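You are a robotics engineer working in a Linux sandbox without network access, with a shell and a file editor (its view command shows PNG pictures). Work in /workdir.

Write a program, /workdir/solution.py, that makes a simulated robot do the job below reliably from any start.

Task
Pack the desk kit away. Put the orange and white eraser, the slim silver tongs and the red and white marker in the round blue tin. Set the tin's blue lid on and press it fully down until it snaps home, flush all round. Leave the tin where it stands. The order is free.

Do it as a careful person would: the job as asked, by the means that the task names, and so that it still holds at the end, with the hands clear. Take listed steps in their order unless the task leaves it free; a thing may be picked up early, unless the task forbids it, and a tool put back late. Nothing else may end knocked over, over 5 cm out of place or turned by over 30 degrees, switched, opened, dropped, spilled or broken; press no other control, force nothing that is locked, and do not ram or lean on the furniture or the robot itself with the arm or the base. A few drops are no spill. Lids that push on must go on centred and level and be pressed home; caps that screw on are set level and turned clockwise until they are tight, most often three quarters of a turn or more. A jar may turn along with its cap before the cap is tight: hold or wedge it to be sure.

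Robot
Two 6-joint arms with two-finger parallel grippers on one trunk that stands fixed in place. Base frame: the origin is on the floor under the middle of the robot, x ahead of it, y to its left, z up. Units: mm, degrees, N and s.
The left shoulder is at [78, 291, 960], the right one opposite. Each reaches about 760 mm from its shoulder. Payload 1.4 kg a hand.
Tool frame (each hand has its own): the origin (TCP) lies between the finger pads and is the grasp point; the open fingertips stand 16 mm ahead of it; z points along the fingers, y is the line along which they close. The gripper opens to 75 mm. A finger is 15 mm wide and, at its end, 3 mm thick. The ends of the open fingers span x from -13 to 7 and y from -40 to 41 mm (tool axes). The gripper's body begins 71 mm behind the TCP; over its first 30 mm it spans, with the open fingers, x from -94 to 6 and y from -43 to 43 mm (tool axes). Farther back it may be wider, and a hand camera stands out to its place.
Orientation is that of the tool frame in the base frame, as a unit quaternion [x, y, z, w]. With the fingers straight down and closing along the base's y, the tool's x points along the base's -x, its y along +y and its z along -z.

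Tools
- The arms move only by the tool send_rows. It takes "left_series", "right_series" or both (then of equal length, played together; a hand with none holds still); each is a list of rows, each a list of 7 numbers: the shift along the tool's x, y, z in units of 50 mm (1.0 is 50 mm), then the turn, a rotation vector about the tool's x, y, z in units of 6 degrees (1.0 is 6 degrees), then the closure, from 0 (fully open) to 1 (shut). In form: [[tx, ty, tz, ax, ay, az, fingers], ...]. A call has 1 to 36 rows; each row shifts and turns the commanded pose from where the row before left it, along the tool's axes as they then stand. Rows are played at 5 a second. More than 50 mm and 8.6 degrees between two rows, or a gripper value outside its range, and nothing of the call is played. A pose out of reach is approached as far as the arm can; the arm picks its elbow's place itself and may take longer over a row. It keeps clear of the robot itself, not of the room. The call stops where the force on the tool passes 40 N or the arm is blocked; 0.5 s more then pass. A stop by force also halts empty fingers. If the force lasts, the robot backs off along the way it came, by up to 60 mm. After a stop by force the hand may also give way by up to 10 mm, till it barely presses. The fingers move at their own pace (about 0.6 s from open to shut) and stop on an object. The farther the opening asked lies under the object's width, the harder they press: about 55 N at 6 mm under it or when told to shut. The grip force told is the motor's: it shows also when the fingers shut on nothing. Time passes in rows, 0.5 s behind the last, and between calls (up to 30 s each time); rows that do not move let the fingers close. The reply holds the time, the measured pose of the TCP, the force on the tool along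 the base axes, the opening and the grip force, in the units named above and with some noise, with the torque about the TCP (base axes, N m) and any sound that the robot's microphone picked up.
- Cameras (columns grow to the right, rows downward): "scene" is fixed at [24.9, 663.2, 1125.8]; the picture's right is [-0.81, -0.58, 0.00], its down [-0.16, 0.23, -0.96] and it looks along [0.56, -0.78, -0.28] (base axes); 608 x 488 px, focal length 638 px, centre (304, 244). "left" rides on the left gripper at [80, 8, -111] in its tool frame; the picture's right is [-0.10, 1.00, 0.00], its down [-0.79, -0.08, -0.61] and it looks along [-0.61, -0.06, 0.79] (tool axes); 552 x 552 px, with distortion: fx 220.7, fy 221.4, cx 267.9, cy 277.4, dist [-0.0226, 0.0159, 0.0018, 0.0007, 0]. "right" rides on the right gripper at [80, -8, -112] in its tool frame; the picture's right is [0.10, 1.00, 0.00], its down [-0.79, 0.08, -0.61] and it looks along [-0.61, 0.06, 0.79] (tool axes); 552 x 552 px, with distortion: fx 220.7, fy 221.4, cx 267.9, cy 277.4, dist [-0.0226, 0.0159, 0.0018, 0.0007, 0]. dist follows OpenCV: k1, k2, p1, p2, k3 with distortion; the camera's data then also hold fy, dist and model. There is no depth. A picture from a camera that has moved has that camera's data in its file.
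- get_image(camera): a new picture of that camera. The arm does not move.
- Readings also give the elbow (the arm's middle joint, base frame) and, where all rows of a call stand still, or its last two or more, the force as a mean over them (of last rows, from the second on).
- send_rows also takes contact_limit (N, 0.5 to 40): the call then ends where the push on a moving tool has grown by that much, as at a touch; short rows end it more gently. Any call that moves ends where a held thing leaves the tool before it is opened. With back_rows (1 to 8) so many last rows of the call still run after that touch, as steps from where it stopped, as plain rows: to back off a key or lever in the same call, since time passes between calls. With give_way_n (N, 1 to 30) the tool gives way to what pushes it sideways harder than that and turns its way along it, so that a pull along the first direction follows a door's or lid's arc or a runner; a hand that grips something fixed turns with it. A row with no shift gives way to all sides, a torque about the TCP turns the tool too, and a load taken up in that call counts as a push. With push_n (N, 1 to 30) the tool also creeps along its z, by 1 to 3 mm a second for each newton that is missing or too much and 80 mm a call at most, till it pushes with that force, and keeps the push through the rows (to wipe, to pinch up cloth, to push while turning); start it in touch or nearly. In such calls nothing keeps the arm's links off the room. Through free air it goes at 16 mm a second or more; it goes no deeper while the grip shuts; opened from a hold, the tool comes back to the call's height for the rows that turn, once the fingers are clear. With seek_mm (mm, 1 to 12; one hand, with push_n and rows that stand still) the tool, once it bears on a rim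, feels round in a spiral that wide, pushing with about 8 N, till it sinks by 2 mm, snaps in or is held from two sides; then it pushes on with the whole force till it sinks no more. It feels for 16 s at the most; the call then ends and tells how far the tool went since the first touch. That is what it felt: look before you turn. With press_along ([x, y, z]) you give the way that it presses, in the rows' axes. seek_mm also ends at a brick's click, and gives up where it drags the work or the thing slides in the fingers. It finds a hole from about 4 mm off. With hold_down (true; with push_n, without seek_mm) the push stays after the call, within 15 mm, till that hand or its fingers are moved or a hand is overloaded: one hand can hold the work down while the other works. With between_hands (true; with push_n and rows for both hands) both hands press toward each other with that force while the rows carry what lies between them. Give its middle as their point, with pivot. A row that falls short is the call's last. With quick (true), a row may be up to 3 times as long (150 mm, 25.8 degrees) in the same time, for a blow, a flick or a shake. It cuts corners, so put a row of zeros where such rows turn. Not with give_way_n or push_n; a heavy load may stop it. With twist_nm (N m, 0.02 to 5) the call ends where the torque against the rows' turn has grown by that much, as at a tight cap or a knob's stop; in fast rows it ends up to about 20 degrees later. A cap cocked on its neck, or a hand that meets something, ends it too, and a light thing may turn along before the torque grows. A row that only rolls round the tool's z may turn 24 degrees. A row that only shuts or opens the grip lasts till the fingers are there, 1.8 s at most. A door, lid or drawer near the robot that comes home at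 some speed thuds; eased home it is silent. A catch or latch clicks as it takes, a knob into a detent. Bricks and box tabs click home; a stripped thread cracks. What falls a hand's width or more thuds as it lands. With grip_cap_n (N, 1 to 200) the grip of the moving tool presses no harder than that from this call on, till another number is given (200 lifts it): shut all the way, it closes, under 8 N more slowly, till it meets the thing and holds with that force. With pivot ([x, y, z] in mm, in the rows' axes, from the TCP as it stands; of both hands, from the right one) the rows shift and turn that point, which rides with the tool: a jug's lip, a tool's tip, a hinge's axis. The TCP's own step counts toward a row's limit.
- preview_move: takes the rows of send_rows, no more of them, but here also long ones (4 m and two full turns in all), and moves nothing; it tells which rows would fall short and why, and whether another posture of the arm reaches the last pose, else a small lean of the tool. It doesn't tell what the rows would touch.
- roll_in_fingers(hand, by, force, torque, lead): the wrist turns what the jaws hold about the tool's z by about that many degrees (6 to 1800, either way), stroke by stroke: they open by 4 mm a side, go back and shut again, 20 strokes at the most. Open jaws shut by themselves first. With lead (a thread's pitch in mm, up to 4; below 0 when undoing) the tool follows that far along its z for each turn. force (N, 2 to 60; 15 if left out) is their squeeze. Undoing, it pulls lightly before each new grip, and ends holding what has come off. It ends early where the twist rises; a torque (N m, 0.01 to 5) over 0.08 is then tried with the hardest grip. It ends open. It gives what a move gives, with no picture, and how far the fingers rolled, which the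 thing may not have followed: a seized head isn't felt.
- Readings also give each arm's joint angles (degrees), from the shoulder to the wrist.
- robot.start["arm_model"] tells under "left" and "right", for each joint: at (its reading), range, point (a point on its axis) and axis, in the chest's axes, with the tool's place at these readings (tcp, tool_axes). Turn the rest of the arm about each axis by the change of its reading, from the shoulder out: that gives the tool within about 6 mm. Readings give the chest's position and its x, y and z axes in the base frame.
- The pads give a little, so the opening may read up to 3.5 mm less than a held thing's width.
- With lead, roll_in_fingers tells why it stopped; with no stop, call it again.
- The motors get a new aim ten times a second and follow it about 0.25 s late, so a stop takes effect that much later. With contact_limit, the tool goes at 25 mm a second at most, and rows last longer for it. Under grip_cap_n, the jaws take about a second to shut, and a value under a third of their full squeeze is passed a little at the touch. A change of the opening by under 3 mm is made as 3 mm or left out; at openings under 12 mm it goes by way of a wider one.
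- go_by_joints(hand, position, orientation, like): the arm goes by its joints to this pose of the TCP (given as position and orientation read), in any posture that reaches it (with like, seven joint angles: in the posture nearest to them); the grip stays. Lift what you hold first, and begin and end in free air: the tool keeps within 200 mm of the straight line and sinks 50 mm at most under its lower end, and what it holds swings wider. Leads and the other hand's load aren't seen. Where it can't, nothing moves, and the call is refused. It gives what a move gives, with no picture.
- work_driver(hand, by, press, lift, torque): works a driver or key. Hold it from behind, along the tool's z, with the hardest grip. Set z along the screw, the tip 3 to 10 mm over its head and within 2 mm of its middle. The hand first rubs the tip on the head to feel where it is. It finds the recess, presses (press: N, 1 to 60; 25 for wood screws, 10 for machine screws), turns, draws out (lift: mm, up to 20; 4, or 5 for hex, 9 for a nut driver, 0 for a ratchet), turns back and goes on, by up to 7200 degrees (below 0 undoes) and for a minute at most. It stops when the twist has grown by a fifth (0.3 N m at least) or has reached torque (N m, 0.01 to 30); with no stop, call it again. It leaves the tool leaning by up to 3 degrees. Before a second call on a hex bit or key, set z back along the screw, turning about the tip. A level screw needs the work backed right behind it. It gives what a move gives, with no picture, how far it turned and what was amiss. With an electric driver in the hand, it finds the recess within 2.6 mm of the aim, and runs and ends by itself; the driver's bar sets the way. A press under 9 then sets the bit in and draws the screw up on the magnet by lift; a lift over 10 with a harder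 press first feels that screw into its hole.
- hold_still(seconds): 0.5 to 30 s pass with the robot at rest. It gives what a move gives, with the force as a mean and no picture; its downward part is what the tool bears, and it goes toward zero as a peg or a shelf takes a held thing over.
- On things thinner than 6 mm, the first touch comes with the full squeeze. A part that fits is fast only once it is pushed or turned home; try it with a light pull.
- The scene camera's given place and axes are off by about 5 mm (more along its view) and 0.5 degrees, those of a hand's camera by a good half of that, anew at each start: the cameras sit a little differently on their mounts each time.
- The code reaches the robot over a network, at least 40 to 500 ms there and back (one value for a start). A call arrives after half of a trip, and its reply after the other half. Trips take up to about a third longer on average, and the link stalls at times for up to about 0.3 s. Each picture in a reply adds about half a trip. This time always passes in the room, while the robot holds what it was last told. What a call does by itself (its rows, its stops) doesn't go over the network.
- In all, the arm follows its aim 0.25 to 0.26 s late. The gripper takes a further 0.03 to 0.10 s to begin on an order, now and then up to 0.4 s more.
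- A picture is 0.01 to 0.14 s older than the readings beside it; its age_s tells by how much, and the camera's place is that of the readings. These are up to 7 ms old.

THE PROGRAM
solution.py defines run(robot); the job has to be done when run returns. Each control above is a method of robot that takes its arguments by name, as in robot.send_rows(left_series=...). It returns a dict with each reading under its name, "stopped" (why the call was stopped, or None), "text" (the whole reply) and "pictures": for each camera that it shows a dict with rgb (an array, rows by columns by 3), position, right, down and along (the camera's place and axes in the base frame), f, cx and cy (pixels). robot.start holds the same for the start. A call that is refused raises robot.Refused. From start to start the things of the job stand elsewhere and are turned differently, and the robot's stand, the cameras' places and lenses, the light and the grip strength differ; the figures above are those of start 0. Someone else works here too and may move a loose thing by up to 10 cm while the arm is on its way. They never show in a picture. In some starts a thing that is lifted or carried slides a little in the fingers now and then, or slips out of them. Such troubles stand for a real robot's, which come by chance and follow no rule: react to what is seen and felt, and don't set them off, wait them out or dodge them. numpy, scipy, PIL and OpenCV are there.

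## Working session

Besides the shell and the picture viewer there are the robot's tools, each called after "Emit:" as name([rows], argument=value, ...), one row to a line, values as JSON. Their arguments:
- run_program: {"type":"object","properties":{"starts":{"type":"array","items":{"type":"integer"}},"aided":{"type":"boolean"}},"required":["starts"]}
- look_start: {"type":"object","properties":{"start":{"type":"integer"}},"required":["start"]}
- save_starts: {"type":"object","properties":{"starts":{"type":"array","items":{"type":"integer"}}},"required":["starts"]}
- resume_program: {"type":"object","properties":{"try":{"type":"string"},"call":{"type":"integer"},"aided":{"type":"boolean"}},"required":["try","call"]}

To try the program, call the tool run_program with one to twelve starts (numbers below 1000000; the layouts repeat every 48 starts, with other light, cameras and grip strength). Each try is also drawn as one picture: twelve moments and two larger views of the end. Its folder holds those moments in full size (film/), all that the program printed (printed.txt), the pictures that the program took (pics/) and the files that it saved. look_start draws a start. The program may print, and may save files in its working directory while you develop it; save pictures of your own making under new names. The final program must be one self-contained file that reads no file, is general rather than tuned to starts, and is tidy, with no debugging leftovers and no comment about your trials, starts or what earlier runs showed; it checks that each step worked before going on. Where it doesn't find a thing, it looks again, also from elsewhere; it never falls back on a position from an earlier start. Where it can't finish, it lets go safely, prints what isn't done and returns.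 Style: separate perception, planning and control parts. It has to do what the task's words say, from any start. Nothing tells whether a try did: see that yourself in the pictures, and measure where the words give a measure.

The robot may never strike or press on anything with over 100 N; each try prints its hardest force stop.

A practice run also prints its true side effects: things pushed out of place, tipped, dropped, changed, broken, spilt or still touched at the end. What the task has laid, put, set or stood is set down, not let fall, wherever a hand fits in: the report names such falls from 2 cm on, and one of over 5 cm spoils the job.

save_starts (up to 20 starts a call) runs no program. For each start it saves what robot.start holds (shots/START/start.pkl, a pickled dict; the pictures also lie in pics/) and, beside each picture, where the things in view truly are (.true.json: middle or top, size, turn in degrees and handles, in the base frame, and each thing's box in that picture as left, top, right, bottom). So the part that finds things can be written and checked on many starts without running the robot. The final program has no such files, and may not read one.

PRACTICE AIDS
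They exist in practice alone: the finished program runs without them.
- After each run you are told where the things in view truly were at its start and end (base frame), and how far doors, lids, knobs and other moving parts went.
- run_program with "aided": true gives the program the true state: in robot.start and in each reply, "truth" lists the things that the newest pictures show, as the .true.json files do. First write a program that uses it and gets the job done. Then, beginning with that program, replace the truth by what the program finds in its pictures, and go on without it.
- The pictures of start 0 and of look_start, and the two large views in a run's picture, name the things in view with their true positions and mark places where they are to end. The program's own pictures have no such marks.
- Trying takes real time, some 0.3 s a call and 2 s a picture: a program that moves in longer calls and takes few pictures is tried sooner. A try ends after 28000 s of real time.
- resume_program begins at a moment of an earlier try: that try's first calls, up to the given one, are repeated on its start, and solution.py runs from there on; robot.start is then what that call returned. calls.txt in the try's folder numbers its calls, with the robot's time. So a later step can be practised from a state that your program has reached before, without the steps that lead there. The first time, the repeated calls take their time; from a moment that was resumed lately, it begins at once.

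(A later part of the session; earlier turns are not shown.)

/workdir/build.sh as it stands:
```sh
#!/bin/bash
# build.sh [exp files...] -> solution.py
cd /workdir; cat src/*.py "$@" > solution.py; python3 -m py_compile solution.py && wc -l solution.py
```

```bash
cd /workdir && cat src/g_job.py
```

```text
# ======================================================================================
# The job
# ======================================================================================

# Views are given by distance, tilt, swing and spin. Between them, those of the tin turn every joint.
TIN_VIEWS = [(330, 15, 0, 10), (330, 35, -50, -35), (260, 30, 0, -65), (240, 40, -25, -10),
             (230, 45, 0, 0), (220, 40, 25, 20), (330, 35, 50, 35), (260, 30, 0, 65)]
INSIDE_VIEWS = [(230, 25, 0, -60), (230, 25, 0, 60)]
THING_VIEWS = [(320, 5, 0, -25), (320, 5, 0, 25)]
LID_VIEWS = [(300, 35, -45, -30), (280, 25, 0, 0), (300, 35, 45, 30)]
# Views of the table: the direction from the tin (0 is away from the robot), how far out, and spin.
TABLE_VIEWS = {'left': [(80, 250, 0), (125, 260, 20), (180, 190, -20)], 'right': [(180, 190, 20), (-110, 245, 0)]}
SURE = .5
TRIES = 9
LID_WEIGHT = 1.2
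CARRYING_GRIP = 12.                     # a hard grip would shoot out a light thing that slides


class Job:
    """The steps of the job, each with its own check."""

    def __init__(self, robot):
        self.robot = robot
        self.hands = [Hand(robot, side) for side in ('left', 'right')]
        self.desk = None
        self.scene_pose = None
        self.contents = None            # the last maps of the tin's inside
        self.place = None               # where the thing in work was last known to be

    # Looking

    def make_way_for(self, hand):
        for other in self.hands:
            if other is not hand and norm(other.miss(rest_pose(other.arm))) > 50:
                other.travel(rest_pose(other.arm), self.desk.safe_height + 15)

    def look_at(self, hand, target, distance, tilt, swing, spin):
        self.make_way_for(hand)
        pose = viewpoint(hand.arm, target, distance, tilt, swing, spin)
        hand.travel(raised(hand.arm, pose, hand.points, self.desk.safe_height + 15), self.desk.safe_height + 10)
        return hand.look()

    def views_of(self, target, wishes, hand=None):
        hand = hand or min(self.hands, key=lambda hand: norm(target - hand.arm.base))
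        return [self.look_at(hand, target, *wish).placed() for wish in wishes]

    def survey(self, hands, spin_by=0.):
        foot = self.desk.rim - TIN_HEIGHT * UP
        return [self.look_at(hand, foot + out * heading(bearing(foot) + way), 330, 5, 0, spin + spin_by).placed()
                for hand in hands for way, out, spin in TABLE_VIEWS[hand.side]]

    def scene(self):
        return develop(self.robot.get_image(camera='scene')['pictures']['scene'])

    def first_pictures(self):
        """Pictures to find the tin in, each with how many degrees and mm its camera may be off."""
        yield develop(self.robot.start['pictures']['scene']), 3., 12.
        for hand in self.hands:
            hand.travel(rest_pose(hand.arm), 0.)
        yield self.scene(), 3., 12.
        for hand in self.hands:
            for azimuth in (-30., 0.):
                hand.travel(frame(hand_axes(azimuth * hand.arm.sign, 40.), rest_pose(hand.arm)[:3, 3] + [120, 0, 0]), 0.)
                yield hand.look().placed(), 6., 35.

    def find_tin(self):
        """The middle of the tin's rim and how far that may be off."""
        for camera, degrees, doubt in self.first_pictures():
            rim = search_tin(camera)
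            traced = rim is not None and trace_rim(camera, rim, degrees)
            if traced:
                return carry(camera.pose @ inverse(traced[1].pose), rim[None])[0], doubt
        raise Trouble('the open tin is not to be seen')

    def calibrate(self, hand, doubt):
        """Learns the arm's errors, and the rim's place within `doubt`, from views of the rim; returns the views."""
        views, sightings, first_rim = [], {}, self.desk.rim

        def sight(index, degrees):
            traced = trace_rim(views[index].placed(), self.desk.rim, degrees)
            if traced:
                sightings[index] = views[index], traced[0]

        def fit():
            while sightings:
                self.desk.rim, misfits = calibrate(hand.arm, list(sightings.values()), first_rim, doubt)
                note('  fit', list(sightings), misfits.round(2).tolist())
                if misfits.max() < 1:
                    return
                del sightings[list(sightings)[misfits.argmax()]]

        for further, spin_by in ((0, 0), (40, 12)):
            for distance, tilt, swing, spin in TIN_VIEWS:
                views.append(self.look_at(hand, self.desk.rim, distance + further, tilt, swing, spin + spin_by))
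                sight(len(views) - 1, 9. if sightings else 15.)
                fit()
            hand.arm.mount_shift = mount_shift(views)
            fit()
            for index in range(len(views)):
                sight(index, 4.)
            fit()
            note('cal', hand.side, self.desk.rim, hand.arm.mount_shift)
            if len(sightings) >= 6:
                return [view.placed() for view in views]
        raise Trouble(f'the {hand.side} camera does not show the rim well enough')

    def learn_the_desk(self):
        rim, doubt = self.find_tin()
        desk = self.desk = Desk(rim, things={})
        of_tin, of_table = [], []
        for hand in self.hands:
            tag('cal')
            of_tin += self.calibrate(hand, 0. if of_tin else doubt)
            tag('survey')
            of_table += self.survey([hand])
        desk.punch_yaw = punch_yaw(of_tin, desk.rim)
        for kind in KINDS:
            thing, sureness = search_thing(of_table, desk, kind, desk.rim, 480)
            note('found', kind.name, sureness)
            if sureness > SURE:
                desk.things[kind] = thing
        lid, sureness = search_lid(of_table, desk, lid_poses(desk, desk.rim, 450))
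        if sureness > SURE:
            desk.lid = fit_edges(of_table, desk.rim, LID_SECTIONS, lid, (22, 22, 0, 0, 0, 0))[0]
        self.make_way_for(None)
        traced = trace_rim(self.scene(), desk.rim, 3.)
        self.scene_pose = traced and traced[1].pose
        tag('inside none')
        self.contents = self.look_into_tin()

    def follow_tin(self, cameras, degrees):
        """Takes note if these pictures show the tin shifted, by up to so many degrees of their view."""
        rims = [rim for camera in cameras if (rim := rim_in(camera, self.desk.rim, degrees)) is not None]
        note('tin', *[rim - self.desk.rim for rim in rims])
        if rims and min(norm(rims - self.desk.rim)) > 2.5:
            self.desk.rim = np.mean(rims, 0)

    def look_into_tin(self):
        cameras = self.views_of(self.desk.rim - 20 * UP, INSIDE_VIEWS, self.hands[0])
        self.follow_tin(cameras, 12.)
        return [tin_contents(camera, self.desk.rim) for camera in cameras]

    def is_in_tin(self, kind):
        tag('inside ' + kind.name)
        contents = self.look_into_tin()
        seen = any(shows_in_tin(kind, *maps) for maps in zip(self.contents, contents))
        check_inside(self.desk, seen)
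        if seen:
            self.contents = contents
        return seen

    def search_near(self, kind, place):
        """The thing as it lies on the table near this place, or None."""
        if place is None:
            return None
        tag('locate ' + kind.name)
        near = np.r_[place[:2], self.desk.table]
        thing, sureness = search_thing(self.views_of(near, THING_VIEWS), self.desk, kind, near, 220)
        note('locate', kind.name, sureness, thing and thing.centre)
        return thing if sureness > SURE else None

    def search_widely(self, kind):
        """The thing as it lies anywhere on the table, or None. A second round looks from elsewhere."""
        for spin_by in (0., -40.):
            tag('search ' + kind.name)
            guess, sureness = search_thing(self.survey(self.hands, spin_by), self.desk, kind, self.desk.rim, 480)
            note('search', kind.name, sureness, guess and guess.centre)
            thing = sureness > .3 and self.search_near(kind, guess.centre)
            if thing:
                return thing
        return None

    def find(self, kind):
        """The thing as it lies on the table; None if it shows in the tin, or went into it and shows nowhere else."""
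        shows = self.is_in_tin(kind)
        thing = self.search_near(kind, self.place) or (None if shows else self.search_widely(kind))
        went_in = self.place is not None and norm((self.place - self.desk.rim)[:2]) < TIN_RADIUS
        if not (thing or shows or went_in):
            raise Trouble('it is nowhere to be seen')
        return thing

    def pictures_for_lid(self):
        """Pictures to search in, with where and how widely: around the last place, all over, and from elsewhere."""
        if self.place is not None:
            near = np.r_[self.place[:2], self.desk.table]
            yield self.views_of(near, LID_VIEWS), near, 220
        for spin_by in (0., -40.):
            yield self.survey(self.hands, spin_by), self.desk.rim, 480

    def locate_lid(self):
        """Finds how the lid lies, whether on the table or on the tin."""
        tag('locate lid')
        desk = self.desk
        for cameras, around, reach in self.pictures_for_lid():
            lid, sureness = search_lid(cameras, desk, lid_poses(desk, around, reach))
            note('locate lid', sureness, lid[:3, 3])
            if sureness > SURE:
                if norm((lid[:3, 3] - around)[:2]) > 90 or len(cameras) > len(LID_VIEWS):
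                    cameras = self.views_of(lid[:3, 3], LID_VIEWS)
                    lid = search_lid(cameras, desk, lid_poses(desk, lid[:3, 3], 50))[0]
                desk.lid = fit_lid(cameras, desk, lid)
                self.place = desk.lid[:3, 3]
                check_lid(desk.lid)
                return
        raise Trouble('it is not to be seen')

    # Packing

    def choose_grasp(self, thing):
        """The best hand and grasp for packing a thing, and what the taking alone costs; no hand if neither can."""
        plans = []
        for hand in sorted(self.hands, key=lambda hand: norm(thing.centre - hand.arm.base)):
            plans.append((hand, *plan_packing(hand.arm, self.desk, thing)))
            note('plan', hand.side, plans[-1][2], plans[-1][1])
            if cost_of(plans[-1]) < EASY:
                break
        hand, grasp, cost = min(plans, key=cost_of)
        return (hand, grasp, grasp.cost(hand.arm, self.desk, thing)[0]) if cost < INFEASIBLE else (None, None, cost)

    def hover(self, hand, goal, opening):
        """Brings the hand just above a grasp and returns what its camera shows from there."""
        self.make_way_for(hand)
        hand.set_opening(opening)
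        hand.travel(within_reach(hand.arm, shifted(goal, 45 * UP)), self.desk.safe_height)
        return hand.look().placed()

    def shift(self, thing, cost_as_it_lies):
        """Shifts a thing with a fingertip if that makes it easier to take; tells whether it has set about it."""
        arm, goal, stroke, cost = plan_shifting([hand.arm for hand in self.hands], self.desk, thing)
        note('shift', cost, cost_as_it_lies, stroke, arm and np.degrees(np.arccos(-goal[2, 2])))
        if cost > cost_as_it_lies:
            return False
        hand = next(hand for hand in self.hands if hand.arm is arm)
        tag('hover ' + thing.kind.name)
        seen = recheck(self.hover(hand, goal, FULL_OPENING), self.desk, thing)
        check_lying(thing, seen)
        if seen:
            goal = seen.pose @ inverse(thing.pose) @ goal
            hand.set_opening(0.)
            hand.touch_down(goal, 3)
            hand.drag(shifted(goal, stroke), 2.)
            hand.rise(50)
            hand.set_opening(FULL_OPENING)
        return True

    def approach(self, thing):
        """Brings a hand just above a thing; returns the hand, its grasp and the thing as it now lies."""
        confirmed = False
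        for look in range(6):
            self.place = thing.centre
            hand, grasp, cost = self.choose_grasp(thing)
            if not (look < 4 and cost > EASY and self.shift(thing, cost)):
                if hand is None:
                    raise Trouble('neither hand can take it')
                tag('hover ' + thing.kind.name)
                seen = recheck(self.hover(hand, grasp.pose(thing)[0], grasp.opening(thing)[0]), self.desk, thing)
                check_lying(thing, seen)
                if seen or confirmed:
                    return hand, grasp, seen or thing
            before, thing = thing, self.search_near(thing.kind, thing.centre)
            if thing is None:
                break
            confirmed = thing.matches(before)
        raise Trouble('it does not lie where it was seen')

    def take(self, hand, grasp, thing):
        """Lifts a thing off the table and returns its pose in the tool's axes."""
        kind, goal = thing.kind, grasp.pose(thing)[0]
        hand.touch_down(goal, 8 if kind is TONGS else 4)
        if hand.miss(goal)[2] < -6:
            raise Trouble('the fingers did not get down to it')
        if not hand.grip(*grasp.grip_range(thing)):
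            note('shut', hand.opening, hand.miss(goal))
            raise Trouble('the fingers did not close on it')
        note('shut', hand.opening, hand.miss(goal))
        holding = grasp.holding(thing)[0]
        hand.stay(grip_cap_n=CARRYING_GRIP)
        hand.load = carry(holding, kind.points)
        hand.rise(50)
        check_held(hand, kind, holding, 'held')
        return holding

    def lay_in_tin(self, hand, kind, holding):
        """Lowers what the hand holds into the tin until it bears on something, and lets go."""
        desk = self.desk
        goal, cost, air = plan_release(hand.arm, desk, kind, holding, hand.opening)
        note('release', cost, 'air', air, (inverse(desk.punch) @ goal @ holding)[:3, 3])
        if cost > INFEASIBLE:
            raise Trouble('it cannot be laid in the tin as it is held')
        hand.travel(raised(hand.arm, goal, hand.points, desk.rim[2] + 20), desk.safe_height)
        check_held(hand, kind, holding, 'over')
        hand.settle(shifted(goal, 22 * UP))
        for depth in np.arange(-6., air + 22, 8):
            aim = shifted(goal, -depth * UP)
            hand.straight(aim, GENTLE)
            note('lower', depth, hand.miss(aim))
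            if hand.miss(aim)[2] < -9:
                break
        if (hand.pose @ holding)[2, 3] > desk.rim[2]:
            raise Trouble('it did not go down into the tin')
        check_held(hand, kind, holding, 'set')
        hand.let_go(max(hand.opening, kind.size[2]) + 9)
        self.place = desk.rim
        hand.rise(70)
        hand.set_opening(FULL_OPENING)

    def pack(self, kind):
        thing = self.desk.things.pop(kind, None) or self.find(kind)
        if thing:
            hand, grasp, thing = self.approach(thing)
            self.lay_in_tin(hand, kind, self.take(hand, grasp, thing))
            if not self.is_in_tin(kind):
                raise Trouble('it does not show in the tin')

    # The lid

    def approach_lid(self, opening):
        """Brings a hand just above the knob; returns the hand and the pose that has the knob between its fingers."""
        desk, confirmed = self.desk, False
        for _ in range(4):
            lid = desk.lid
            self.place = lid[:3, 3]
            hand, goal, cost = min(((hand, *plan_lid(hand.arm, desk, lid)) for hand in self.hands), key=cost_of)
            note('lid plan', hand.side, cost, np.degrees(np.arccos(-goal[2, 2])))
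            if cost > INFEASIBLE:
                raise Trouble('neither hand can take it')
            tag('hover lid')
            seen = recheck_lid(self.hover(hand, goal, opening), desk, lid)
            if seen is not None or confirmed:
                desk.lid = lid if seen is None else seen
                check_lid(desk.lid)
                return hand, shifted(goal, (desk.lid - lid)[:3, 3])
            self.locate_lid()
            confirmed = norm((desk.lid - lid)[:3, 3]) < 8
        raise Trouble('it does not lie where it was seen')

    def take_lid(self):
        """Lifts the lid by its knob; returns the hand and the lid's pose in the tool's axes."""
        hand, goal = self.approach_lid(KNOB_OPENING)
        hand.settle(shifted(goal, 12 * UP))
        hand.straight(shifted(goal, -2 * UP), GENTLE)
        lid, self.desk.lid = self.desk.lid, None
        if not hand.grip(15, 24):
            note('shut', hand.opening, hand.miss(goal))
            raise Trouble('the fingers did not close on the knob')
        note('shut', hand.opening, hand.miss(goal))
        holding = inverse(hand.pose) @ lid
        holding[1, 3] -= carry(holding, KNOB_HEIGHT * UP[None])[0, 1]
        hand.load, hand.weight = carry(holding, LID_SECTIONS[0]), LID_WEIGHT
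        hand.rise(45)
        check_held(hand, None, holding, 'held')
        if self.scene_pose is not None:
            self.follow_tin([self.scene().at(self.scene_pose)], 4.)
        return hand, holding

    def set_lid_on(self, hand, holding):
        over, hook, level = lid_way(hand.arm, self.desk.rim, holding)
        hand.travel(within_reach(hand.arm, over[0]), self.desk.rim[2] + 32)
        check_held(hand, None, holding, 'over')
        hand.settle(over[1])
        check_held(hand, None, holding, 'near')
        self.place, hand.weight = self.desk.rim, LID_WEIGHT / 2
        for pose in hook:
            hand.straight(pose, 4)
            note('hook', hand.miss(pose))
        check_held(hand, None, holding, 'hooked')
        hand.weight = 0.
        hand.stay(2, grip_cap_n=4)
        for pose in level:
            hand.straight(pose, 4)
            note('level', hand.miss(pose))
        check_held(hand, None, holding, 'level')
        hand.let_go(PRESS_OPENING)

    def press_home(self, hand, forces):
        """Presses with the fingertips to both sides of the knob, harder each time, until the lid snaps."""
        for force in forces:
            hand.press(force)
            note('press', force, hand.heard_snap, hand.miss(frame(origin=self.desk.rim)))
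            if hand.heard_snap and force > 6:
                break
        hand.straight(hand.pose, 10)
        hand.set_opening(KNOB_OPENING)
        hand.rise(60)

    def close(self):
        desk = self.desk
        if desk.lid is None:
            self.locate_lid()
        if desk.lid_is_on or any(hand.heard_snap for hand in self.hands):
            hand, goal = self.approach_lid(PRESS_OPENING + 6)
            hand.settle(shifted(goal, 12 * UP))
            hand.straight(shifted(goal, -6 * UP), GENTLE)
            self.press_home(hand, (4, 8, 12, 16, 21))
        else:
            hand, holding = self.take_lid()
            self.set_lid_on(hand, holding)
            self.press_home(hand, (4, 7, 10, 13))
        self.locate_lid()
        if not desk.lid_is_on:
            raise Trouble('it is not flush all round')
        if not any(hand.heard_snap for hand in self.hands):
            raise Trouble('it has not snapped home')

    # The whole

    def free(self, hand):
        """Puts back what the hand still holds, opens it and lifts it clear."""
        if len(hand.load):
            with suppress(Trouble):
                hand.travel(shifted(hand.taken_at, 15 * UP), self.desk.safe_height)
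                hand.straight(shifted(hand.taken_at, -10 * UP), GENTLE)
        if hand.closure == 1:
            hand.let_go(max(hand.opening, 6) + 10)
        if hand.closure > 0:
            hand.rise(max(self.desk.safe_height + 30 - hand.pose[2, 3], 40))
            hand.set_opening(FULL_OPENING)

    def attempt(self, name, step):
        """Repeats a step until it has worked; tells whether it has."""
        self.place = None
        for _ in range(TRIES):
            try:
                step()
                return True
            except Trouble as trouble:
                print(f'{name}: {trouble}')
                note('TROUBLE', name, trouble, getattr(trouble, 'place', 0) - (self.desk.rim if self.desk else 0))
                if isinstance(trouble, Slipped):
                    self.place = trouble.place
                for hand in self.hands:
                    with suppress(Trouble):
                        self.free(hand)
        return False

    def run(self):
        """Does the job and returns what is left undone."""
        if not self.attempt('desk', self.learn_the_desk):
            return ['nothing packed', 'lid not home']
        undone = [f'{kind.name} not in the tin' for kind in KINDS
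                  if not self.attempt(kind.name, lambda: self.pack(kind))]
        if undone or not self.attempt('lid', self.close):
            undone.append('lid not home')
        with suppress(Trouble):
            self.make_way_for(None)
        return undone


def run(robot):
    undone = Job(robot).run()
    print('Not done: ' + '; '.join(undone) if undone else 'Done: the three things are in the tin and its lid is home.')
```

```bash
cd /workdir && cat exp/log.py exp/e9.py exp/e15.py exp/e16.py; cat dev/log.sh dev/show.sh; ls runs | tail -20
```

```text
import pickle, time
np.set_printoptions(precision=1, suppress=True, linewidth=200)
LOG=[]; TAG=['']; TRUTH={}; JOB=[]
def tr(r): return {t['name']:t for t in r.get('truth',[])}
class Spy:
    def __init__(self,robot): self.r=robot; self.start=robot.start; self.Refused=robot.Refused; self.last=None; self.n=0; TRUTH.update(tr(robot.start))
    def send_rows(self,**k):
        r=self.r.send_rows(**k); self.time=r['time']
        txt=[l for l in r.get('text','').split('\n') if l and not l.startswith(('left_','right_','chest','time','stops so','left joints','right joints'))]
        self.n+=1
        txt=[l for l in txt if l.strip()]
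        if txt or r.get('stopped'): note('   !!',[t[:200] for t in txt])
        return r
    def get_image(self,camera):
        r=self.r.get_image(camera=camera); self.last=r; self.n+=1; TRUTH.update(tr(r)); return r
_look0=Hand.look
def _look(self):
    v=_look0(self); r=self.robot.last
    LOG.append(dict(tag=TAG[0],side=self.side,pic=r['pictures'][self.side],q=v.q,play=v.play,mount=v.mount,opening=self.opening,truth=tr(r),known=dict(TRUTH),time=getattr(self.robot,'time',0)))
    return v
Hand.look=_look
_scene0=Job.scene
def _scene(self):
    c=_scene0(self); r=self.robot.last
    LOG.append(dict(tag=TAG[0],side='scene',pic=r['pictures']['scene'],truth=tr(r),known=dict(TRUTH),time=getattr(self.robot,'time',0)))
    return c
Job.scene=_scene
def dump(job,robot):
    st={k:v for k,v in robot.start.items() if k!='pictures'}
    pickle.dump(dict(log=LOG,punch=job.desk.punch_yaw,start=st,rim=job.desk.rim,scene_pose=job.scene_pose,arms={h.side:(h.arm.errors,h.arm.mount_shift) for h in job.hands}),open('log.pkl','wb'))
NAMES={'eraser':'eraser','marker':'marker pen','tongs':'stamp tongs','lid':'lid'}
def tag(t): TAG[0]=t
OUT=open('log.txt','w',buffering=1)
def note(*a): print(f'[{getattr(JOB[0].robot,"time",0):.0f} #{JOB[0].robot.n}]',*[round(float(x),2) if isinstance(x,(float,np.floating)) else x for x in a],file=OUT)
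def off(): return JOB[0].desk.rim-np.r_[TRUTH['stamp tin']['centre'][:2],810.]
LOOKS={'held','near','set','level'}
def check_held(hand,kind,holding,what):
    if what not in LOOKS: return
    tag(what+' '+(kind.name if kind else 'lid')); hand.look()
    n=NAMES[kind.name if kind else 'lid']; t=LOG[-1]['truth'].get(n); P=hand.pose@holding
    LOG[-1].update(holding=holding)
    if not t: return note('   truth: not in view')
    c=P[:3,3]+(17*P[:3,2] if not kind else -2.5*P[:3,2] if kind is TONGS else 0); out=heading(hand.arm.azimuth(c))
    e=np.array(t['centre'])+off()-c; e=np.array([e@out,e@np.cross(UP,out),e[2]])
    tin=TRUTH['stamp tin']
    note('   truth',TAG[0],'true-model(out,left,up)',e,'tilt',t['tilt'],'model tilt',np.degrees(np.arccos(min(1,abs(P[2,2])))),'z',t['foot_top_z'],*(['rel tin',np.array(t['centre'][:2])-tin['centre'][:2],'tin moved',np.array(tin['centre'][:2])-JOB[1]] if not kind else []))
def check_lying(thing,seen):
    t=LOG[-1]['truth'].get(NAMES[thing.kind.name]); LOG[-1].update(prior=(thing.centre,thing.yaw))
    if t:
        c=np.array(t['centre'])+off(); R=thing.pose[:3,:3]
        note('   truth hover: true-prior',((c-thing.centre)@R)[:2],'true-seen',seen and ((c-seen.centre)@R)[:2])
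def check_inside(desk,seen):
    note('   seen in tin',seen)
    for n in ('marker pen','eraser','stamp tongs'):
        t=TRUTH.get(n); 
        if t:
            p=(inverse(desk.punch)@np.r_[np.array(t['centre'])+off(),1])[:3]
            if norm(p[:2])<100: note('   inside',n,p,'yaw',t['yaw'],'tilt',t['tilt'],t['foot_top_z'],'(seen)' if any(n in e['truth'] for e in LOG[-2:]) else '(NOT seen)')
def check_lid(lid):
    t=TRUTH.get('lid'); c=lid[:3,3]+17*lid[:3,2]; LOG[-1].update(lid=lid)
    if t: note('   lid seen',TAG[0],'true-seen',np.array(t['centre'])+off()-c,'tilt',t['tilt'],'seen tilt',np.degrees(np.arccos(lid[2,2])),'z',t['foot_top_z'],'rel tin',np.array(t['centre'][:2])-TRUTH['stamp tin']['centre'][:2])
def run(robot):
    robot=Spy(robot); j=Job(robot); JOB[:]=[j,np.array(TRUTH['stamp tin']['centre'][:2]) if TRUTH else np.zeros(2)]
    try: print('undone',j.run())
    finally: dump(j,robot)

# dev: the fingers are opened once somewhere along each carry, to exercise recovery
DROP=dict(count=0,at=None,done=set(),name=None)
RNG=np.random.default_rng(int(time.time()*1000)%2**31)
_attempt=Job.attempt
def _att(self,name,step):
    DROP.update(name=name,count=0,at=RNG.integers(3,24 if name!='lid' else 18)); return _attempt(self,name,step)
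Job.attempt=_att
_send0=Hand._send
def _send1(self,rows,**o):
    moving=any(norm(s)>3 for s,r in rows)
    if len(self.load) and moving and DROP['name'] not in DROP['done'] and self.pose[2,3]>735:
        k=DROP['at']-DROP['count']; DROP['count']+=len(rows)
        if k<len(rows):
            DROP['done'].add(DROP['name'])
            c=float(np.clip(1-(self.opening+14)/75,0,1)); part=rows[:k+3]
            series=[[*map(float,np.r_[s/50,r/6]),self.closure if i<k else c] for i,(s,r) in enumerate(part)]
            self._read(self.robot.send_rows(**{self.side+'_series':series}))
            self.aim=self._aim_for(self.q); self.load,self.weight=NOTHING,0.
            self._send([(np.zeros(3),np.zeros(3))]*2)
            note('DROP',DROP['name'],DROP['at'])
            raise Slipped(self.pose[:3,3])
    return _send0(self,rows,**o)
Hand._send=_send1

# dev: each thing is first dropped just outside the tin's wall
DONE=set(); RNG=np.random.default_rng(int(time.time()*1000)%2**31)
_lay=Job.lay_in_tin
def _lay2(self,hand,kind,holding):
    if kind in DONE: return _lay(self,hand,kind,holding)
    DONE.add(kind); d=self.desk
    for _ in range(200):
        way=bearing(d.rim)+RNG.uniform(60,190); gap=RNG.uniform(3,18); yaw=way+90+RNG.normal()*6+180*RNG.integers(2)
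        t=Thing(kind,d.rim+(98+gap+kind.size[1]/2)*heading(way)+16*UP,yaw)
        goal=t.pose@inverse(holding)
        if hand.arm.reaches(goal,30) and strain(hand.arm,goal[None])[0]<1.5 and d.clutter_gap(carry(shifted(t.pose,-95*UP),kind.points),kind).min()>10 and d.tin_gap(carry(goal,hand_points(35.))).min()>6: break
    else: return _lay(self,hand,kind,holding)
    hand.travel(raised(hand.arm,goal,hand.points,d.rim[2]+30),d.safe_height); hand.settle(goal)
    hand.let_go(hand.opening+12); note('DROP',kind.name,way,gap)
    raise Slipped(hand.pose[:3,3])
Job.lay_in_tin=_lay2
def _stop(self): return
Job.close=_stop
#!/bin/bash
# log.sh run from to  (line numbers of the filtered log)
grep -v "  fit\| aim \| lower \| areas" /workdir/runs/$1/log.txt | sed 's/np.float64//g; s/array//g; s/crosswise=//; s/=(\[/=/g; s/\]),/,/g; s/(the readings are from after the stop); the commanded pose is now the measured one//; s/; the commanded pose is now the measured one//; s/true-model(out,left,up) //' | cut -c1-${4:-170} | sed -n "${2:-1},${3:-40}p"
#!/bin/bash
# show.sh run pattern before after
grep -v "  fit\| aim " /workdir/runs/$1/log.txt | sed 's/np.float64//g; s/array//g; s/crosswise=//; s/=(\[/=/g; s/\]),/,/g' | cut -c1-215 | grep -B${3:-8} -A${4:-2} -m${5:-1} "$2"
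030_start252
030_start253
030_start254
030_start255
030_start256
030_start257
031_start291
031_start293
031_start294
031_start295
031_start297
031_start308
031_start319
031_start323
031_start324
031_start328
031_start329
031_start335
032_start249
032_start297
```

```bash
cd /workdir && ./build.sh exp/log.py exp/e9.py
```

```text
2045 solution.py
```

Emit:
run_program(starts=[249,297,345,308,324,335,323,328,329], aided=true)

```text
start 249: the program ran to its end; ended at 718 s after 380 calls; force stops 0; side effects: kiloware tin was pushed out of place; picture: runs/033_start249/film.png
truly, at the start (base frame, mm): eraser middle [431.0, -77.0, 731.0], turned 92.0 degrees; stamp tin middle [570.0, -82.0, 767.0], turned 180.0 degrees; stamp tongs middle [615.0, 56.0, 726.0], turned -74.0 degrees; marker pen middle [522.0, 250.0, 734.0], turned -143.0 degrees; lid middle [520.0, -322.0, 742.0], turned 180.0 degrees; hole punch lever middle [590.0, -72.0, 787.0], turned to -0.0 degrees (shut 0.0, open 16.0); hole punch middle [590.0, -82.0, 748.0], turned 180.0 degrees; stamp tongs leg middle [605.0, 53.0, 731.0], turned to -0.0 degrees (shut 0.0, open 4.0)
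truly, at the end (base frame, mm): eraser middle [516.0, -101.0, 740.0], turned 155.0 degrees; stamp tin middle [554.0, -31.0, 767.0], turned 132.0 degrees; marker pen middle [529.0, -87.0, 769.0], turned 156.0 degrees; lid middle [554.0, -32.0, 814.0], turned -148.0 degrees
truly, parts that move: hole punch lever turns from 0 (shut) to 16 (open) degrees: -0 at the start, -0 to 2.3 on the way, -0 at the end; stamp tongs leg turns from 0 (shut) to 4 (open) degrees: -0 at the start, -0 to 2.2 on the way, -0 at the end
tongs: the left hand did not get to its place
tongs: the left hand did not get to its place
tongs: the fingers did not close on it
undone []

start 297: the program ran to its end; ended at 732 s after 440 calls; force stops 0; side effects: kiloware tin was pushed out of place; picture: runs/033_start297/film.png
truly, at the start (base frame, mm): eraser middle [431.0, -77.0, 731.0], turned 92.0 degrees; stamp tin middle [570.0, -82.0, 767.0], turned 180.0 degrees; stamp tongs middle [615.0, 56.0, 726.0], turned -74.0 degrees; marker pen middle [522.0, 250.0, 734.0], turned -143.0 degrees; lid middle [520.0, -322.0, 742.0], turned 180.0 degrees; hole punch lever middle [590.0, -72.0, 787.0], turned to -0.0 degrees (shut 0.0, open 16.0); hole punch middle [590.0, -82.0, 748.0], turned 180.0 degrees
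truly, at the end (base frame, mm): eraser middle [562.0, -91.0, 731.0], turned -168.0 degrees; stamp tin middle [525.0, 25.0, 767.0], turned 103.0 degrees; stamp tongs middle [634.0, 94.0, 726.0], turned -121.0 degrees; marker pen middle [551.0, -171.0, 733.0], turned -172.0 degrees; lid middle [520.0, -322.0, 742.0], turned 180.0 degrees
truly, parts that move: hole punch lever turns from 0 (shut) to 16 (open) degrees: -0 at the start, -0 to -0 on the way, -0 at the end; stamp tongs leg turns from 0 (shut) to 4 (open) degrees: -0 at the start, -0 to -0 on the way, -0 at the end
tongs: the left hand did not get to its place
tongs: the left hand did not get to its place
tongs: the left hand did not get to its place
tongs: the left hand did not get to its place
tongs: the left hand did not get to its place
tongs: the left hand did not get to its place
tongs: the left hand did not get to its place
tongs: the left hand did not get to its place
tongs: the left hand did not get to its place
eraser: it does not show in the tin
marker: it does not show in the tin
undone ['tongs not in the tin', 'lid not home']

start 345: the program ran to its end; ended at 971 s after 526 calls; force stops 0; side effects: kiloware tin was pushed out of place; picture: runs/033_start345/film.png
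truly, at the start (base frame, mm): eraser middle [431.0, -77.0, 731.0], turned 92.0 degrees; stamp tin middle [570.0, -82.0, 767.0], turned 180.0 degrees; stamp tongs middle [615.0, 56.0, 726.0], turned -74.0 degrees; marker pen middle [522.0, 250.0, 734.0], turned -143.0 degrees; lid middle [520.0, -322.0, 742.0], turned 180.0 degrees; hole punch lever middle [590.0, -72.0, 787.0], turned to -0.0 degrees (shut 0.0, open 16.0); hole punch middle [590.0, -82.0, 748.0], turned 180.0 degrees; stamp tongs leg middle [605.0, 53.0, 731.0], turned to -0.0 degrees (shut 0.0, open 4.0)
truly, at the end (base frame, mm): eraser middle [468.0, -3.0, 775.0], turned -9.0 degrees; stamp tin middle [532.0, 0.0, 767.0], turned 109.0 degrees; stamp tongs middle [622.0, 89.0, 726.0], turned -110.0 degrees; marker pen middle [514.0, -43.0, 801.0], turned 176.0 degrees; lid middle [520.0, -322.0, 742.0], turned 180.0 degrees
truly, parts that move: hole punch lever turns from 0 (shut) to 16 (open) degrees: -0 at the start, -0 to 4.4 on the way, -0 at the end; stamp tongs leg turns from 0 (shut) to 4 (open) degrees: -0 at the start, -0 to 1.2 on the way, -0 at the end
tongs: the left hand did not get to its place
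tongs: the left hand did not get to its place
tongs: the left hand did not get to its place
tongs: neither hand can take it
tongs: neither hand can take it
tongs: neither hand can take it
tongs: neither hand can take it
tongs: neither hand can take it
tongs: neither hand can take it
undone ['tongs not in the tin', 'lid not home']

start 308: the program ran to its end; ended at 359 s after 234 calls; force stops 0; side effects: none; picture: runs/033_start308/film.png
truly, at the start (base frame, mm): eraser middle [528.0, 48.0, 731.0], turned -85.0 degrees; stamp tin middle [656.0, 50.0, 767.0], turned 180.0 degrees; stamp tongs middle [530.0, 224.0, 726.0], turned -179.0 degrees; marker pen middle [730.0, 244.0, 734.0], turned 115.0 degrees; lid middle [606.0, -190.0, 742.0], turned 180.0 degrees; stamp tongs leg middle [530.0, 234.0, 731.0], turned to -0.0 degrees (shut 0.0, open 4.0); hole punch lever middle [676.0, 60.0, 787.0], turned to -0.0 degrees (shut 0.0, open 16.0)
truly, at the end (base frame, mm): stamp tin middle [656.0, 50.0, 767.0], turned 180.0 degrees; lid middle [656.0, 50.0, 813.0], turned -161.0 degrees
truly, parts that move: stamp tongs leg turns from 0 (shut) to 4 (open) degrees: -0 at the start, -0 to 4 on the way, -0 at the end; hole punch lever turns from 0 (shut) to 16 (open) degrees: -0 at the start, -0 to -0 on the way, -0 at the end
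undone []

start 324: the program ran to its end; ended at 412 s after 230 calls; force stops 0; side effects: none; picture: runs/033_start324/film.png
truly, at the start (base frame, mm): eraser middle [427.0, 65.0, 731.0], turned -75.0 degrees; stamp tin middle [570.0, 28.0, 767.0], turned 180.0 degrees; stamp tongs middle [534.0, 256.0, 726.0], turned -85.0 degrees; marker pen middle [681.0, 215.0, 734.0], turned 75.0 degrees; lid middle [520.0, -212.0, 742.0], turned -180.0 degrees; stamp tongs leg middle [524.0, 255.0, 731.0], turned to -0.0 degrees (shut 0.0, open 4.0); hole punch lever middle [590.0, 38.0, 787.0], turned to -0.0 degrees (shut 0.0, open 16.0); hole punch middle [590.0, 28.0, 748.0], turned 180.0 degrees
truly, at the end (base frame, mm): stamp tin middle [570.0, 28.0, 767.0], turned -180.0 degrees; lid middle [570.0, 28.0, 814.0], turned -158.0 degrees
truly, parts that move: stamp tongs leg turns from 0 (shut) to 4 (open) degrees: -0 at the start, -0 to 4 on the way, 1.1 at the end; hole punch lever turns from 0 (shut) to 16 (open) degrees: -0 at the start, -0 to -0 on the way, -0 at the end
undone []

start 335: the program ran to its end; ended at 398 s after 237 calls; force stops 0; side effects: eraser was let fall 5 cm into its place; picture: runs/033_start335/film.png
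truly, at the start (base frame, mm): eraser middle [476.0, 28.0, 731.0], turned -1.0 degrees; stamp tin middle [676.0, 0.0, 767.0], turned 180.0 degrees; stamp tongs middle [559.0, 83.0, 726.0], turned 0.0 degrees; marker pen middle [729.0, 196.0, 734.0], turned -113.0 degrees; lid middle [626.0, -240.0, 742.0], turned 180.0 degrees; stamp tongs leg middle [559.0, 73.0, 731.0], turned to -0.0 degrees (shut 0.0, open 4.0)
truly, at the end (base frame, mm): stamp tin middle [676.0, 0.0, 767.0], turned 180.0 degrees; lid middle [676.0, 0.0, 814.0], turned -160.0 degrees
truly, parts that move: stamp tongs leg turns from 0 (shut) to 4 (open) degrees: -0 at the start, -0 to 1 on the way, 0.1 at the end; hole punch lever turns from 0 (shut) to 16 (open) degrees: -0 at the start, -0 to -0 on the way, -0 at the end
undone []

start 323: the program ran to its end; ended at 337 s after 216 calls; force stops 0; side effects: none; picture: runs/033_start323/film.png
truly, at the start (base frame, mm): eraser middle [510.0, -171.0, 731.0], turned -148.0 degrees; stamp tin middle [709.0, 0.0, 767.0], turned 180.0 degrees; stamp tongs middle [632.0, 273.0, 726.0], turned 95.0 degrees; marker pen middle [707.0, 164.0, 734.0], turned -147.0 degrees; lid middle [659.0, -240.0, 742.0], turned 180.0 degrees
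truly, at the end (base frame, mm): eraser middle [709.0, -43.0, 778.0], turned -172.0 degrees; stamp tin middle [709.0, 0.0, 767.0], turned 180.0 degrees; marker pen middle [710.0, -33.0, 792.0], turned 170.0 degrees; lid middle [709.0, 0.0, 814.0], turned -161.0 degrees
truly, parts that move: hole punch lever turns from 0 (shut) to 16 (open) degrees: -0 at the start, -0 to -0 on the way, -0 at the end; stamp tongs leg turns from 0 (shut) to 4 (open) degrees: -0 at the start, -0 to 1.1 on the way, 1.1 at the end
undone []

start 328: the program ran to its end; ended at 439 s after 289 calls; force stops 0; side effects: none; picture: runs/033_start328/film.png
truly, at the start (base frame, mm): eraser middle [589.0, -101.0, 731.0], turned -86.0 degrees; stamp tin middle [717.0, -50.0, 767.0], turned 180.0 degrees; stamp tongs middle [518.0, 199.0, 726.0], turned -143.0 degrees; marker pen middle [720.0, 185.0, 734.0], turned -156.0 degrees; lid middle [667.0, -290.0, 742.0], turned 180.0 degrees; stamp tongs leg middle [512.0, 207.0, 731.0], turned to -0.0 degrees (shut 0.0, open 4.0)
truly, at the end (base frame, mm): eraser middle [720.0, -125.0, 740.0], turned -176.0 degrees; stamp tin middle [717.0, -50.0, 767.0], turned 180.0 degrees; marker pen middle [718.0, -108.0, 751.0], turned -179.0 degrees; lid middle [717.0, -50.0, 814.0], turned -161.0 degrees
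truly, parts that move: stamp tongs leg turns from 0 (shut) to 4 (open) degrees: -0 at the start, -0 to 0.1 on the way, -0 at the end; hole punch lever turns from 0 (shut) to 16 (open) degrees: -0 at the start, -0 to -0 on the way, -0 at the end
tongs: it does not show in the tin
undone []

start 329: the program ran to its end; ended at 377 s after 218 calls; force stops 0; side effects: eraser was let fall 5 cm into its place; picture: runs/033_start329/film.png
truly, at the start (base frame, mm): eraser middle [497.0, -103.0, 731.0], turned 76.0 degrees; stamp tin middle [704.0, 0.0, 767.0], turned 180.0 degrees; stamp tongs middle [549.0, 103.0, 726.0], turned -17.0 degrees; marker pen middle [629.0, 254.0, 734.0], turned 24.0 degrees; lid middle [654.0, -240.0, 742.0], turned 180.0 degrees; stamp tongs leg middle [546.0, 93.0, 731.0], turned to -0.0 degrees (shut 0.0, open 4.0)
truly, at the end (base frame, mm): eraser middle [690.0, -74.0, 735.0], turned 172.0 degrees; stamp tin middle [704.0, 0.0, 767.0], turned 180.0 degrees; marker pen middle [704.0, -58.0, 752.0], turned 1.0 degrees; lid middle [704.0, 0.0, 814.0], turned -161.0 degrees
truly, parts that move: stamp tongs leg turns from 0 (shut) to 4 (open) degrees: -0 at the start, -0 to 1.7 on the way, -0 at the end; hole punch lever turns from 0 (shut) to 16 (open) degrees: -0 at the start, -0 to -0 on the way, -0 at the end
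undone []
```

```bash
cd /workdir && dev/log.sh 033_start249 1 60 200; grep " aim " runs/033_start249/log.txt | sed -n 40,70p
```

```text
[34 #26] cal left [570.  -84.4 809.6] [4.6 0.7 3.4]
[86 #61] cal right [570.  -84.4 809.6] [ 2.   0.  -0.1]
[96 #67] found tongs 0.88
[96 #67] found eraser 0.89
[96 #67] found marker 0.88
[123 #76] tin [-0.7 -1.7  0. ] [0.7 0.4 0. ]
[123 #76] plan left 3.36 Grasp(False, lean=40.6, along=48.8, roll=-5.2, skew=-5.3, side=-0.9, margin=11.5]))
[123 #76] plan right 7.85 Grasp(False, lean=46.2, along=-47.5, roll=-7., skew=-11., side=-0.1, margin=4.]))
[123 #76] shift 1.08 2.85 [-14.7  55.1   0. ] 35.94
[138 #80] recheck 0.77 ((0.69), ([0.5, 2.1, (0.3)) ((0.69), ([0.6, 2.1, (0.3))
[138 #80]    truth hover: true-prior [-0.5  0.6] true-seen [-1.5 -1.3]
[143 #82] TROUBLE tongs the left hand did not get to its place [-570.    84.4 -809.6]
[159 #92] tin [-8.8 32.2  0. ] [-8.  32.7  0. ]
[159 #92]    seen in tin True
[168 #98] locate tongs 0.86 [617.4  62.  728.1]
[168 #98] plan left 8.34 Grasp(False, lean=37.4, along=51., roll=-6.8, skew=-11., side=-0.3, margin=5.5]))
[168 #98] plan right 138.18 Grasp(False, lean=55., along=30.6, roll=0., skew=-3.6, side=-0.8, margin=9.4]))
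[168 #98] shift 5.01 6.27 [-3.5 32.8  0. ] 50.68
[182 #102] recheck 0.77 ((0.6), ([-2.2,  3.4, (0.1)) ((0.6), ([-2.1,  3.4, (0.1))
[182 #102]    truth hover: true-prior [-0.8  0.2] true-seen [ 1.  -3.4]
[195 #109] down [-2.5 -4.6  3.7]
[211 #119] locate tongs 0.87 [614.7  80.2 728.1]
[211 #119] plan left 1.72 Grasp(False, lean=41.8, along=-11.8, roll=-5.1, skew=-5.4, side=-0.5, margin=8.6]))
[211 #119] plan right 5.18 Grasp(False, lean=45.8, along=-51., roll=0.2, skew=1.7, side=-0.1, margin=9.5]))
[221 #123] recheck 0.77 ((0.7), ([-1.7, -0.6, (-0.7)) ((0.7), ([-1.7, -0.6, (-0.6))
[221 #123]    truth hover: true-prior [  8.9 -16.1] true-seen [ 10.6 -15.3]
[224 #124] TROUBLE tongs the left hand did not get to its place [-561.6   51.9 -809.6]
[239 #132] tin [-8.1 16.5  0. ] [-6.6 18.3  0. ]
[239 #132]    seen in tin True
[248 #138] locate tongs 0.87 [615.4  81.3 728.1]
[248 #138] plan left 6.07 Grasp(False, lean=44.1, along=-29.5, roll=-7., skew=-5.9, side=-0.8, margin=4.2]))
[248 #138] plan right 63.87 Grasp(False, lean=49.8, along=-51., roll=-6.5, skew=4.2, side=-0.6, margin=4.2]))
[248 #138] shift 3.45 4.82 [ 7.5 56.5  0. ] 44.63
[261 #142] recheck 0.54 ((0.72), ([-15.4,   2.1, (0.4)) ((0.74), ([-23.6,   2.8, (0.4))
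[261 #142]    truth hover: true-prior [-1.1 -0.9] true-seen None
[270 #148] locate tongs 0.87 [614.4  80.2 728.1]
[270 #148] plan left 6.11 Grasp(False, lean=38.4, along=48.9, roll=-6.9, skew=-9.6, side=-0.4, margin=6.4]))
[270 #148] plan right 118.61 Grasp(False, lean=47.8, along=-51., roll=-4.9, skew=3.5, side=-0.6, margin=4.7]))
[270 #148] shift 3.69 5.38 [ 7.1 56.6  0. ] 45.48
[283 #152] recheck 0.54 ((0.72), ([-16.2,   2.3, (0.3)) ((0.73), ([-20.8,   2.7, (0.0))
[283 #152]    truth hover: true-prior [-0.3  0.2] true-seen None
[292 #158] locate tongs 0.87 [614.   79.9 728.1]
[292 #158] plan left 5.89 Grasp(False, lean=38.6, along=47., roll=-6.9, skew=-11., side=-0.6, margin=5.6]))
[292 #158] plan right 119.74 Grasp(False, lean=47.5, along=-50.2, roll=-6.8, skew=6.5, side=-0.5, margin=4.3]))
[292 #158] shift 3.7 5.53 [ 7.  56.6  0. ] 46.0
[305 #162] recheck 0.51 ((0.73), ([-14.3,   4. , (-0.3)) ((0.75), ([-23.8,   4.9, (-0.2))
[305 #162]    truth hover: true-prior [0.1 0.6] true-seen None
[314 #168] locate tongs 0.87 [614.1  80.2 728.1]
[314 #168] plan left 6.55 Grasp(False, lean=41.4, along=51., roll=-6.9, skew=-10.7, side=-0.5, margin=4.5]))
[314 #168] plan right 117.07 Grasp(False, lean=48., along=-51., roll=-2.8, skew=0.4, side=-0.6, margin=4.]))
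[314 #168] shift 3.67 5.69 [ 7.  56.6  0. ] 45.48
[328 #172] recheck 0.53 ((0.73), ([-15.5,   2.5, (-0.1)) ((0.74), ([-23.5,   3.2, (-0.2))
[328 #172]    truth hover: true-prior [0.1 0.3] true-seen None
[336 #178] locate tongs 0.87 [614.8  80.3 728.1]
[336 #178] plan left 6.0 Grasp(False, lean=39.2, along=51., roll=-6.4, skew=-11., side=-0.5, margin=5.6]))
[336 #178] plan right 117.77 Grasp(False, lean=47.6, along=-51., roll=-6.3, skew=5.8, side=-0.2, margin=4.]))
[347 #182] recheck 0.53 ((0.71), ([-3.7, -0.8, (-0.2)) ((0.71), ([-13. ,   0.3, (-0.4))
[347 #182]    truth hover: true-prior [-0.6  0.1] true-seen [3.  1.3]
[355 #186] down [0.9 3.1 1.9]
[357 #188] shut 0.0 [-1.3  4.7  1. ]
[82 #57] aim right [-0.1  0.5 -1.5  1.5 -0.1 -0.3]
[82 #58] aim right [-0.   0.6 -1.8  1.6 -0.1 -0.3]
[86 #60] aim right [ 0.1  0.1 -0.6  0.4  0.2 -0. ]
[86 #61] aim right [ 0.1  0.2 -0.9  0.3  0.3 -0. ]
[92 #63] aim right [-0.1 -0.1 -0.   0.  -0.1  0.1]
[92 #64] aim right [-0.1 -0.2 -0.  -0.   0.   0. ]
[96 #66] aim right [ 0.  -0.2  0.2 -0.3 -0.2  0.1]
[96 #67] aim right [ 0.1 -0.1  0.1 -0.2 -0.2  0.1]
[111 #69] aim right [-0.2  0.1  0.2 -0.4 -0.  -0.4]
[111 #70] aim left [ 0.  -0.   0.6 -0.5  0.1 -0.1]
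[118 #72] aim left [ 0.2  0.5 -0.9  0.4  0.  -0.1]
[118 #73] aim left [ 0.2  0.7 -1.4  0.9  0.  -0.1]
[123 #75] aim left [ 0.1 -0.2  0.5 -0.3  0.1 -0. ]
[134 #77] aim left [ 0.1 -0.3  0.7 -0.5 -0.   0. ]
[138 #79] aim left [-0.1  0.9  1.4  0.4  1.2 -0.6]
[151 #86] aim left [ 0.2 -0.2  0.7  0.   0.1 -0. ]
[154 #88] aim left [ 0.1  0.1 -0.6  0.3  0.5 -0. ]
[154 #89] aim left [ 0.1  0.3 -1.   0.7  0.5 -0. ]
[159 #91] aim left [ 0.2  0.  -0.2  0.2  0.1 -0.1]
[159 #92] aim left [ 0.2 -0.1  0.  -0.1  0.1 -0.1]
[164 #94] aim left [ 0.   0.1 -0.2  0.   0.3 -0.2]
[164 #95] aim left [-0.   0.3 -0.4  0.2  0.2 -0.3]
[168 #97] aim left [-0.   0.  -0.6  0.3 -0.1  0.1]
[177 #99] aim left [-0.  -0.1 -0.4  0.2 -0.1  0. ]
[182 #101] aim left [ 0.1  1.8  0.9  0.1  2.4 -0.7]
[203 #113] aim left [ 0.2 -0.9 -0.5  0.3 -2.2  0.7]
[207 #115] aim left [-0.5 -0.5  0.4 -0.8  0.9 -0.4]
[207 #116] aim left [-0.5 -0.4  0.4 -0.7  0.9 -0.5]
[211 #118] aim left [-1.  -0.4  0.2 -0.2  0.2 -0.4]
[218 #120] aim left [-1.  -0.4  0.4 -0.4  0.3 -0.7]
[221 #122] aim left [-0.7  0.8  0.5  0.7 -0.7 -0.6]
```

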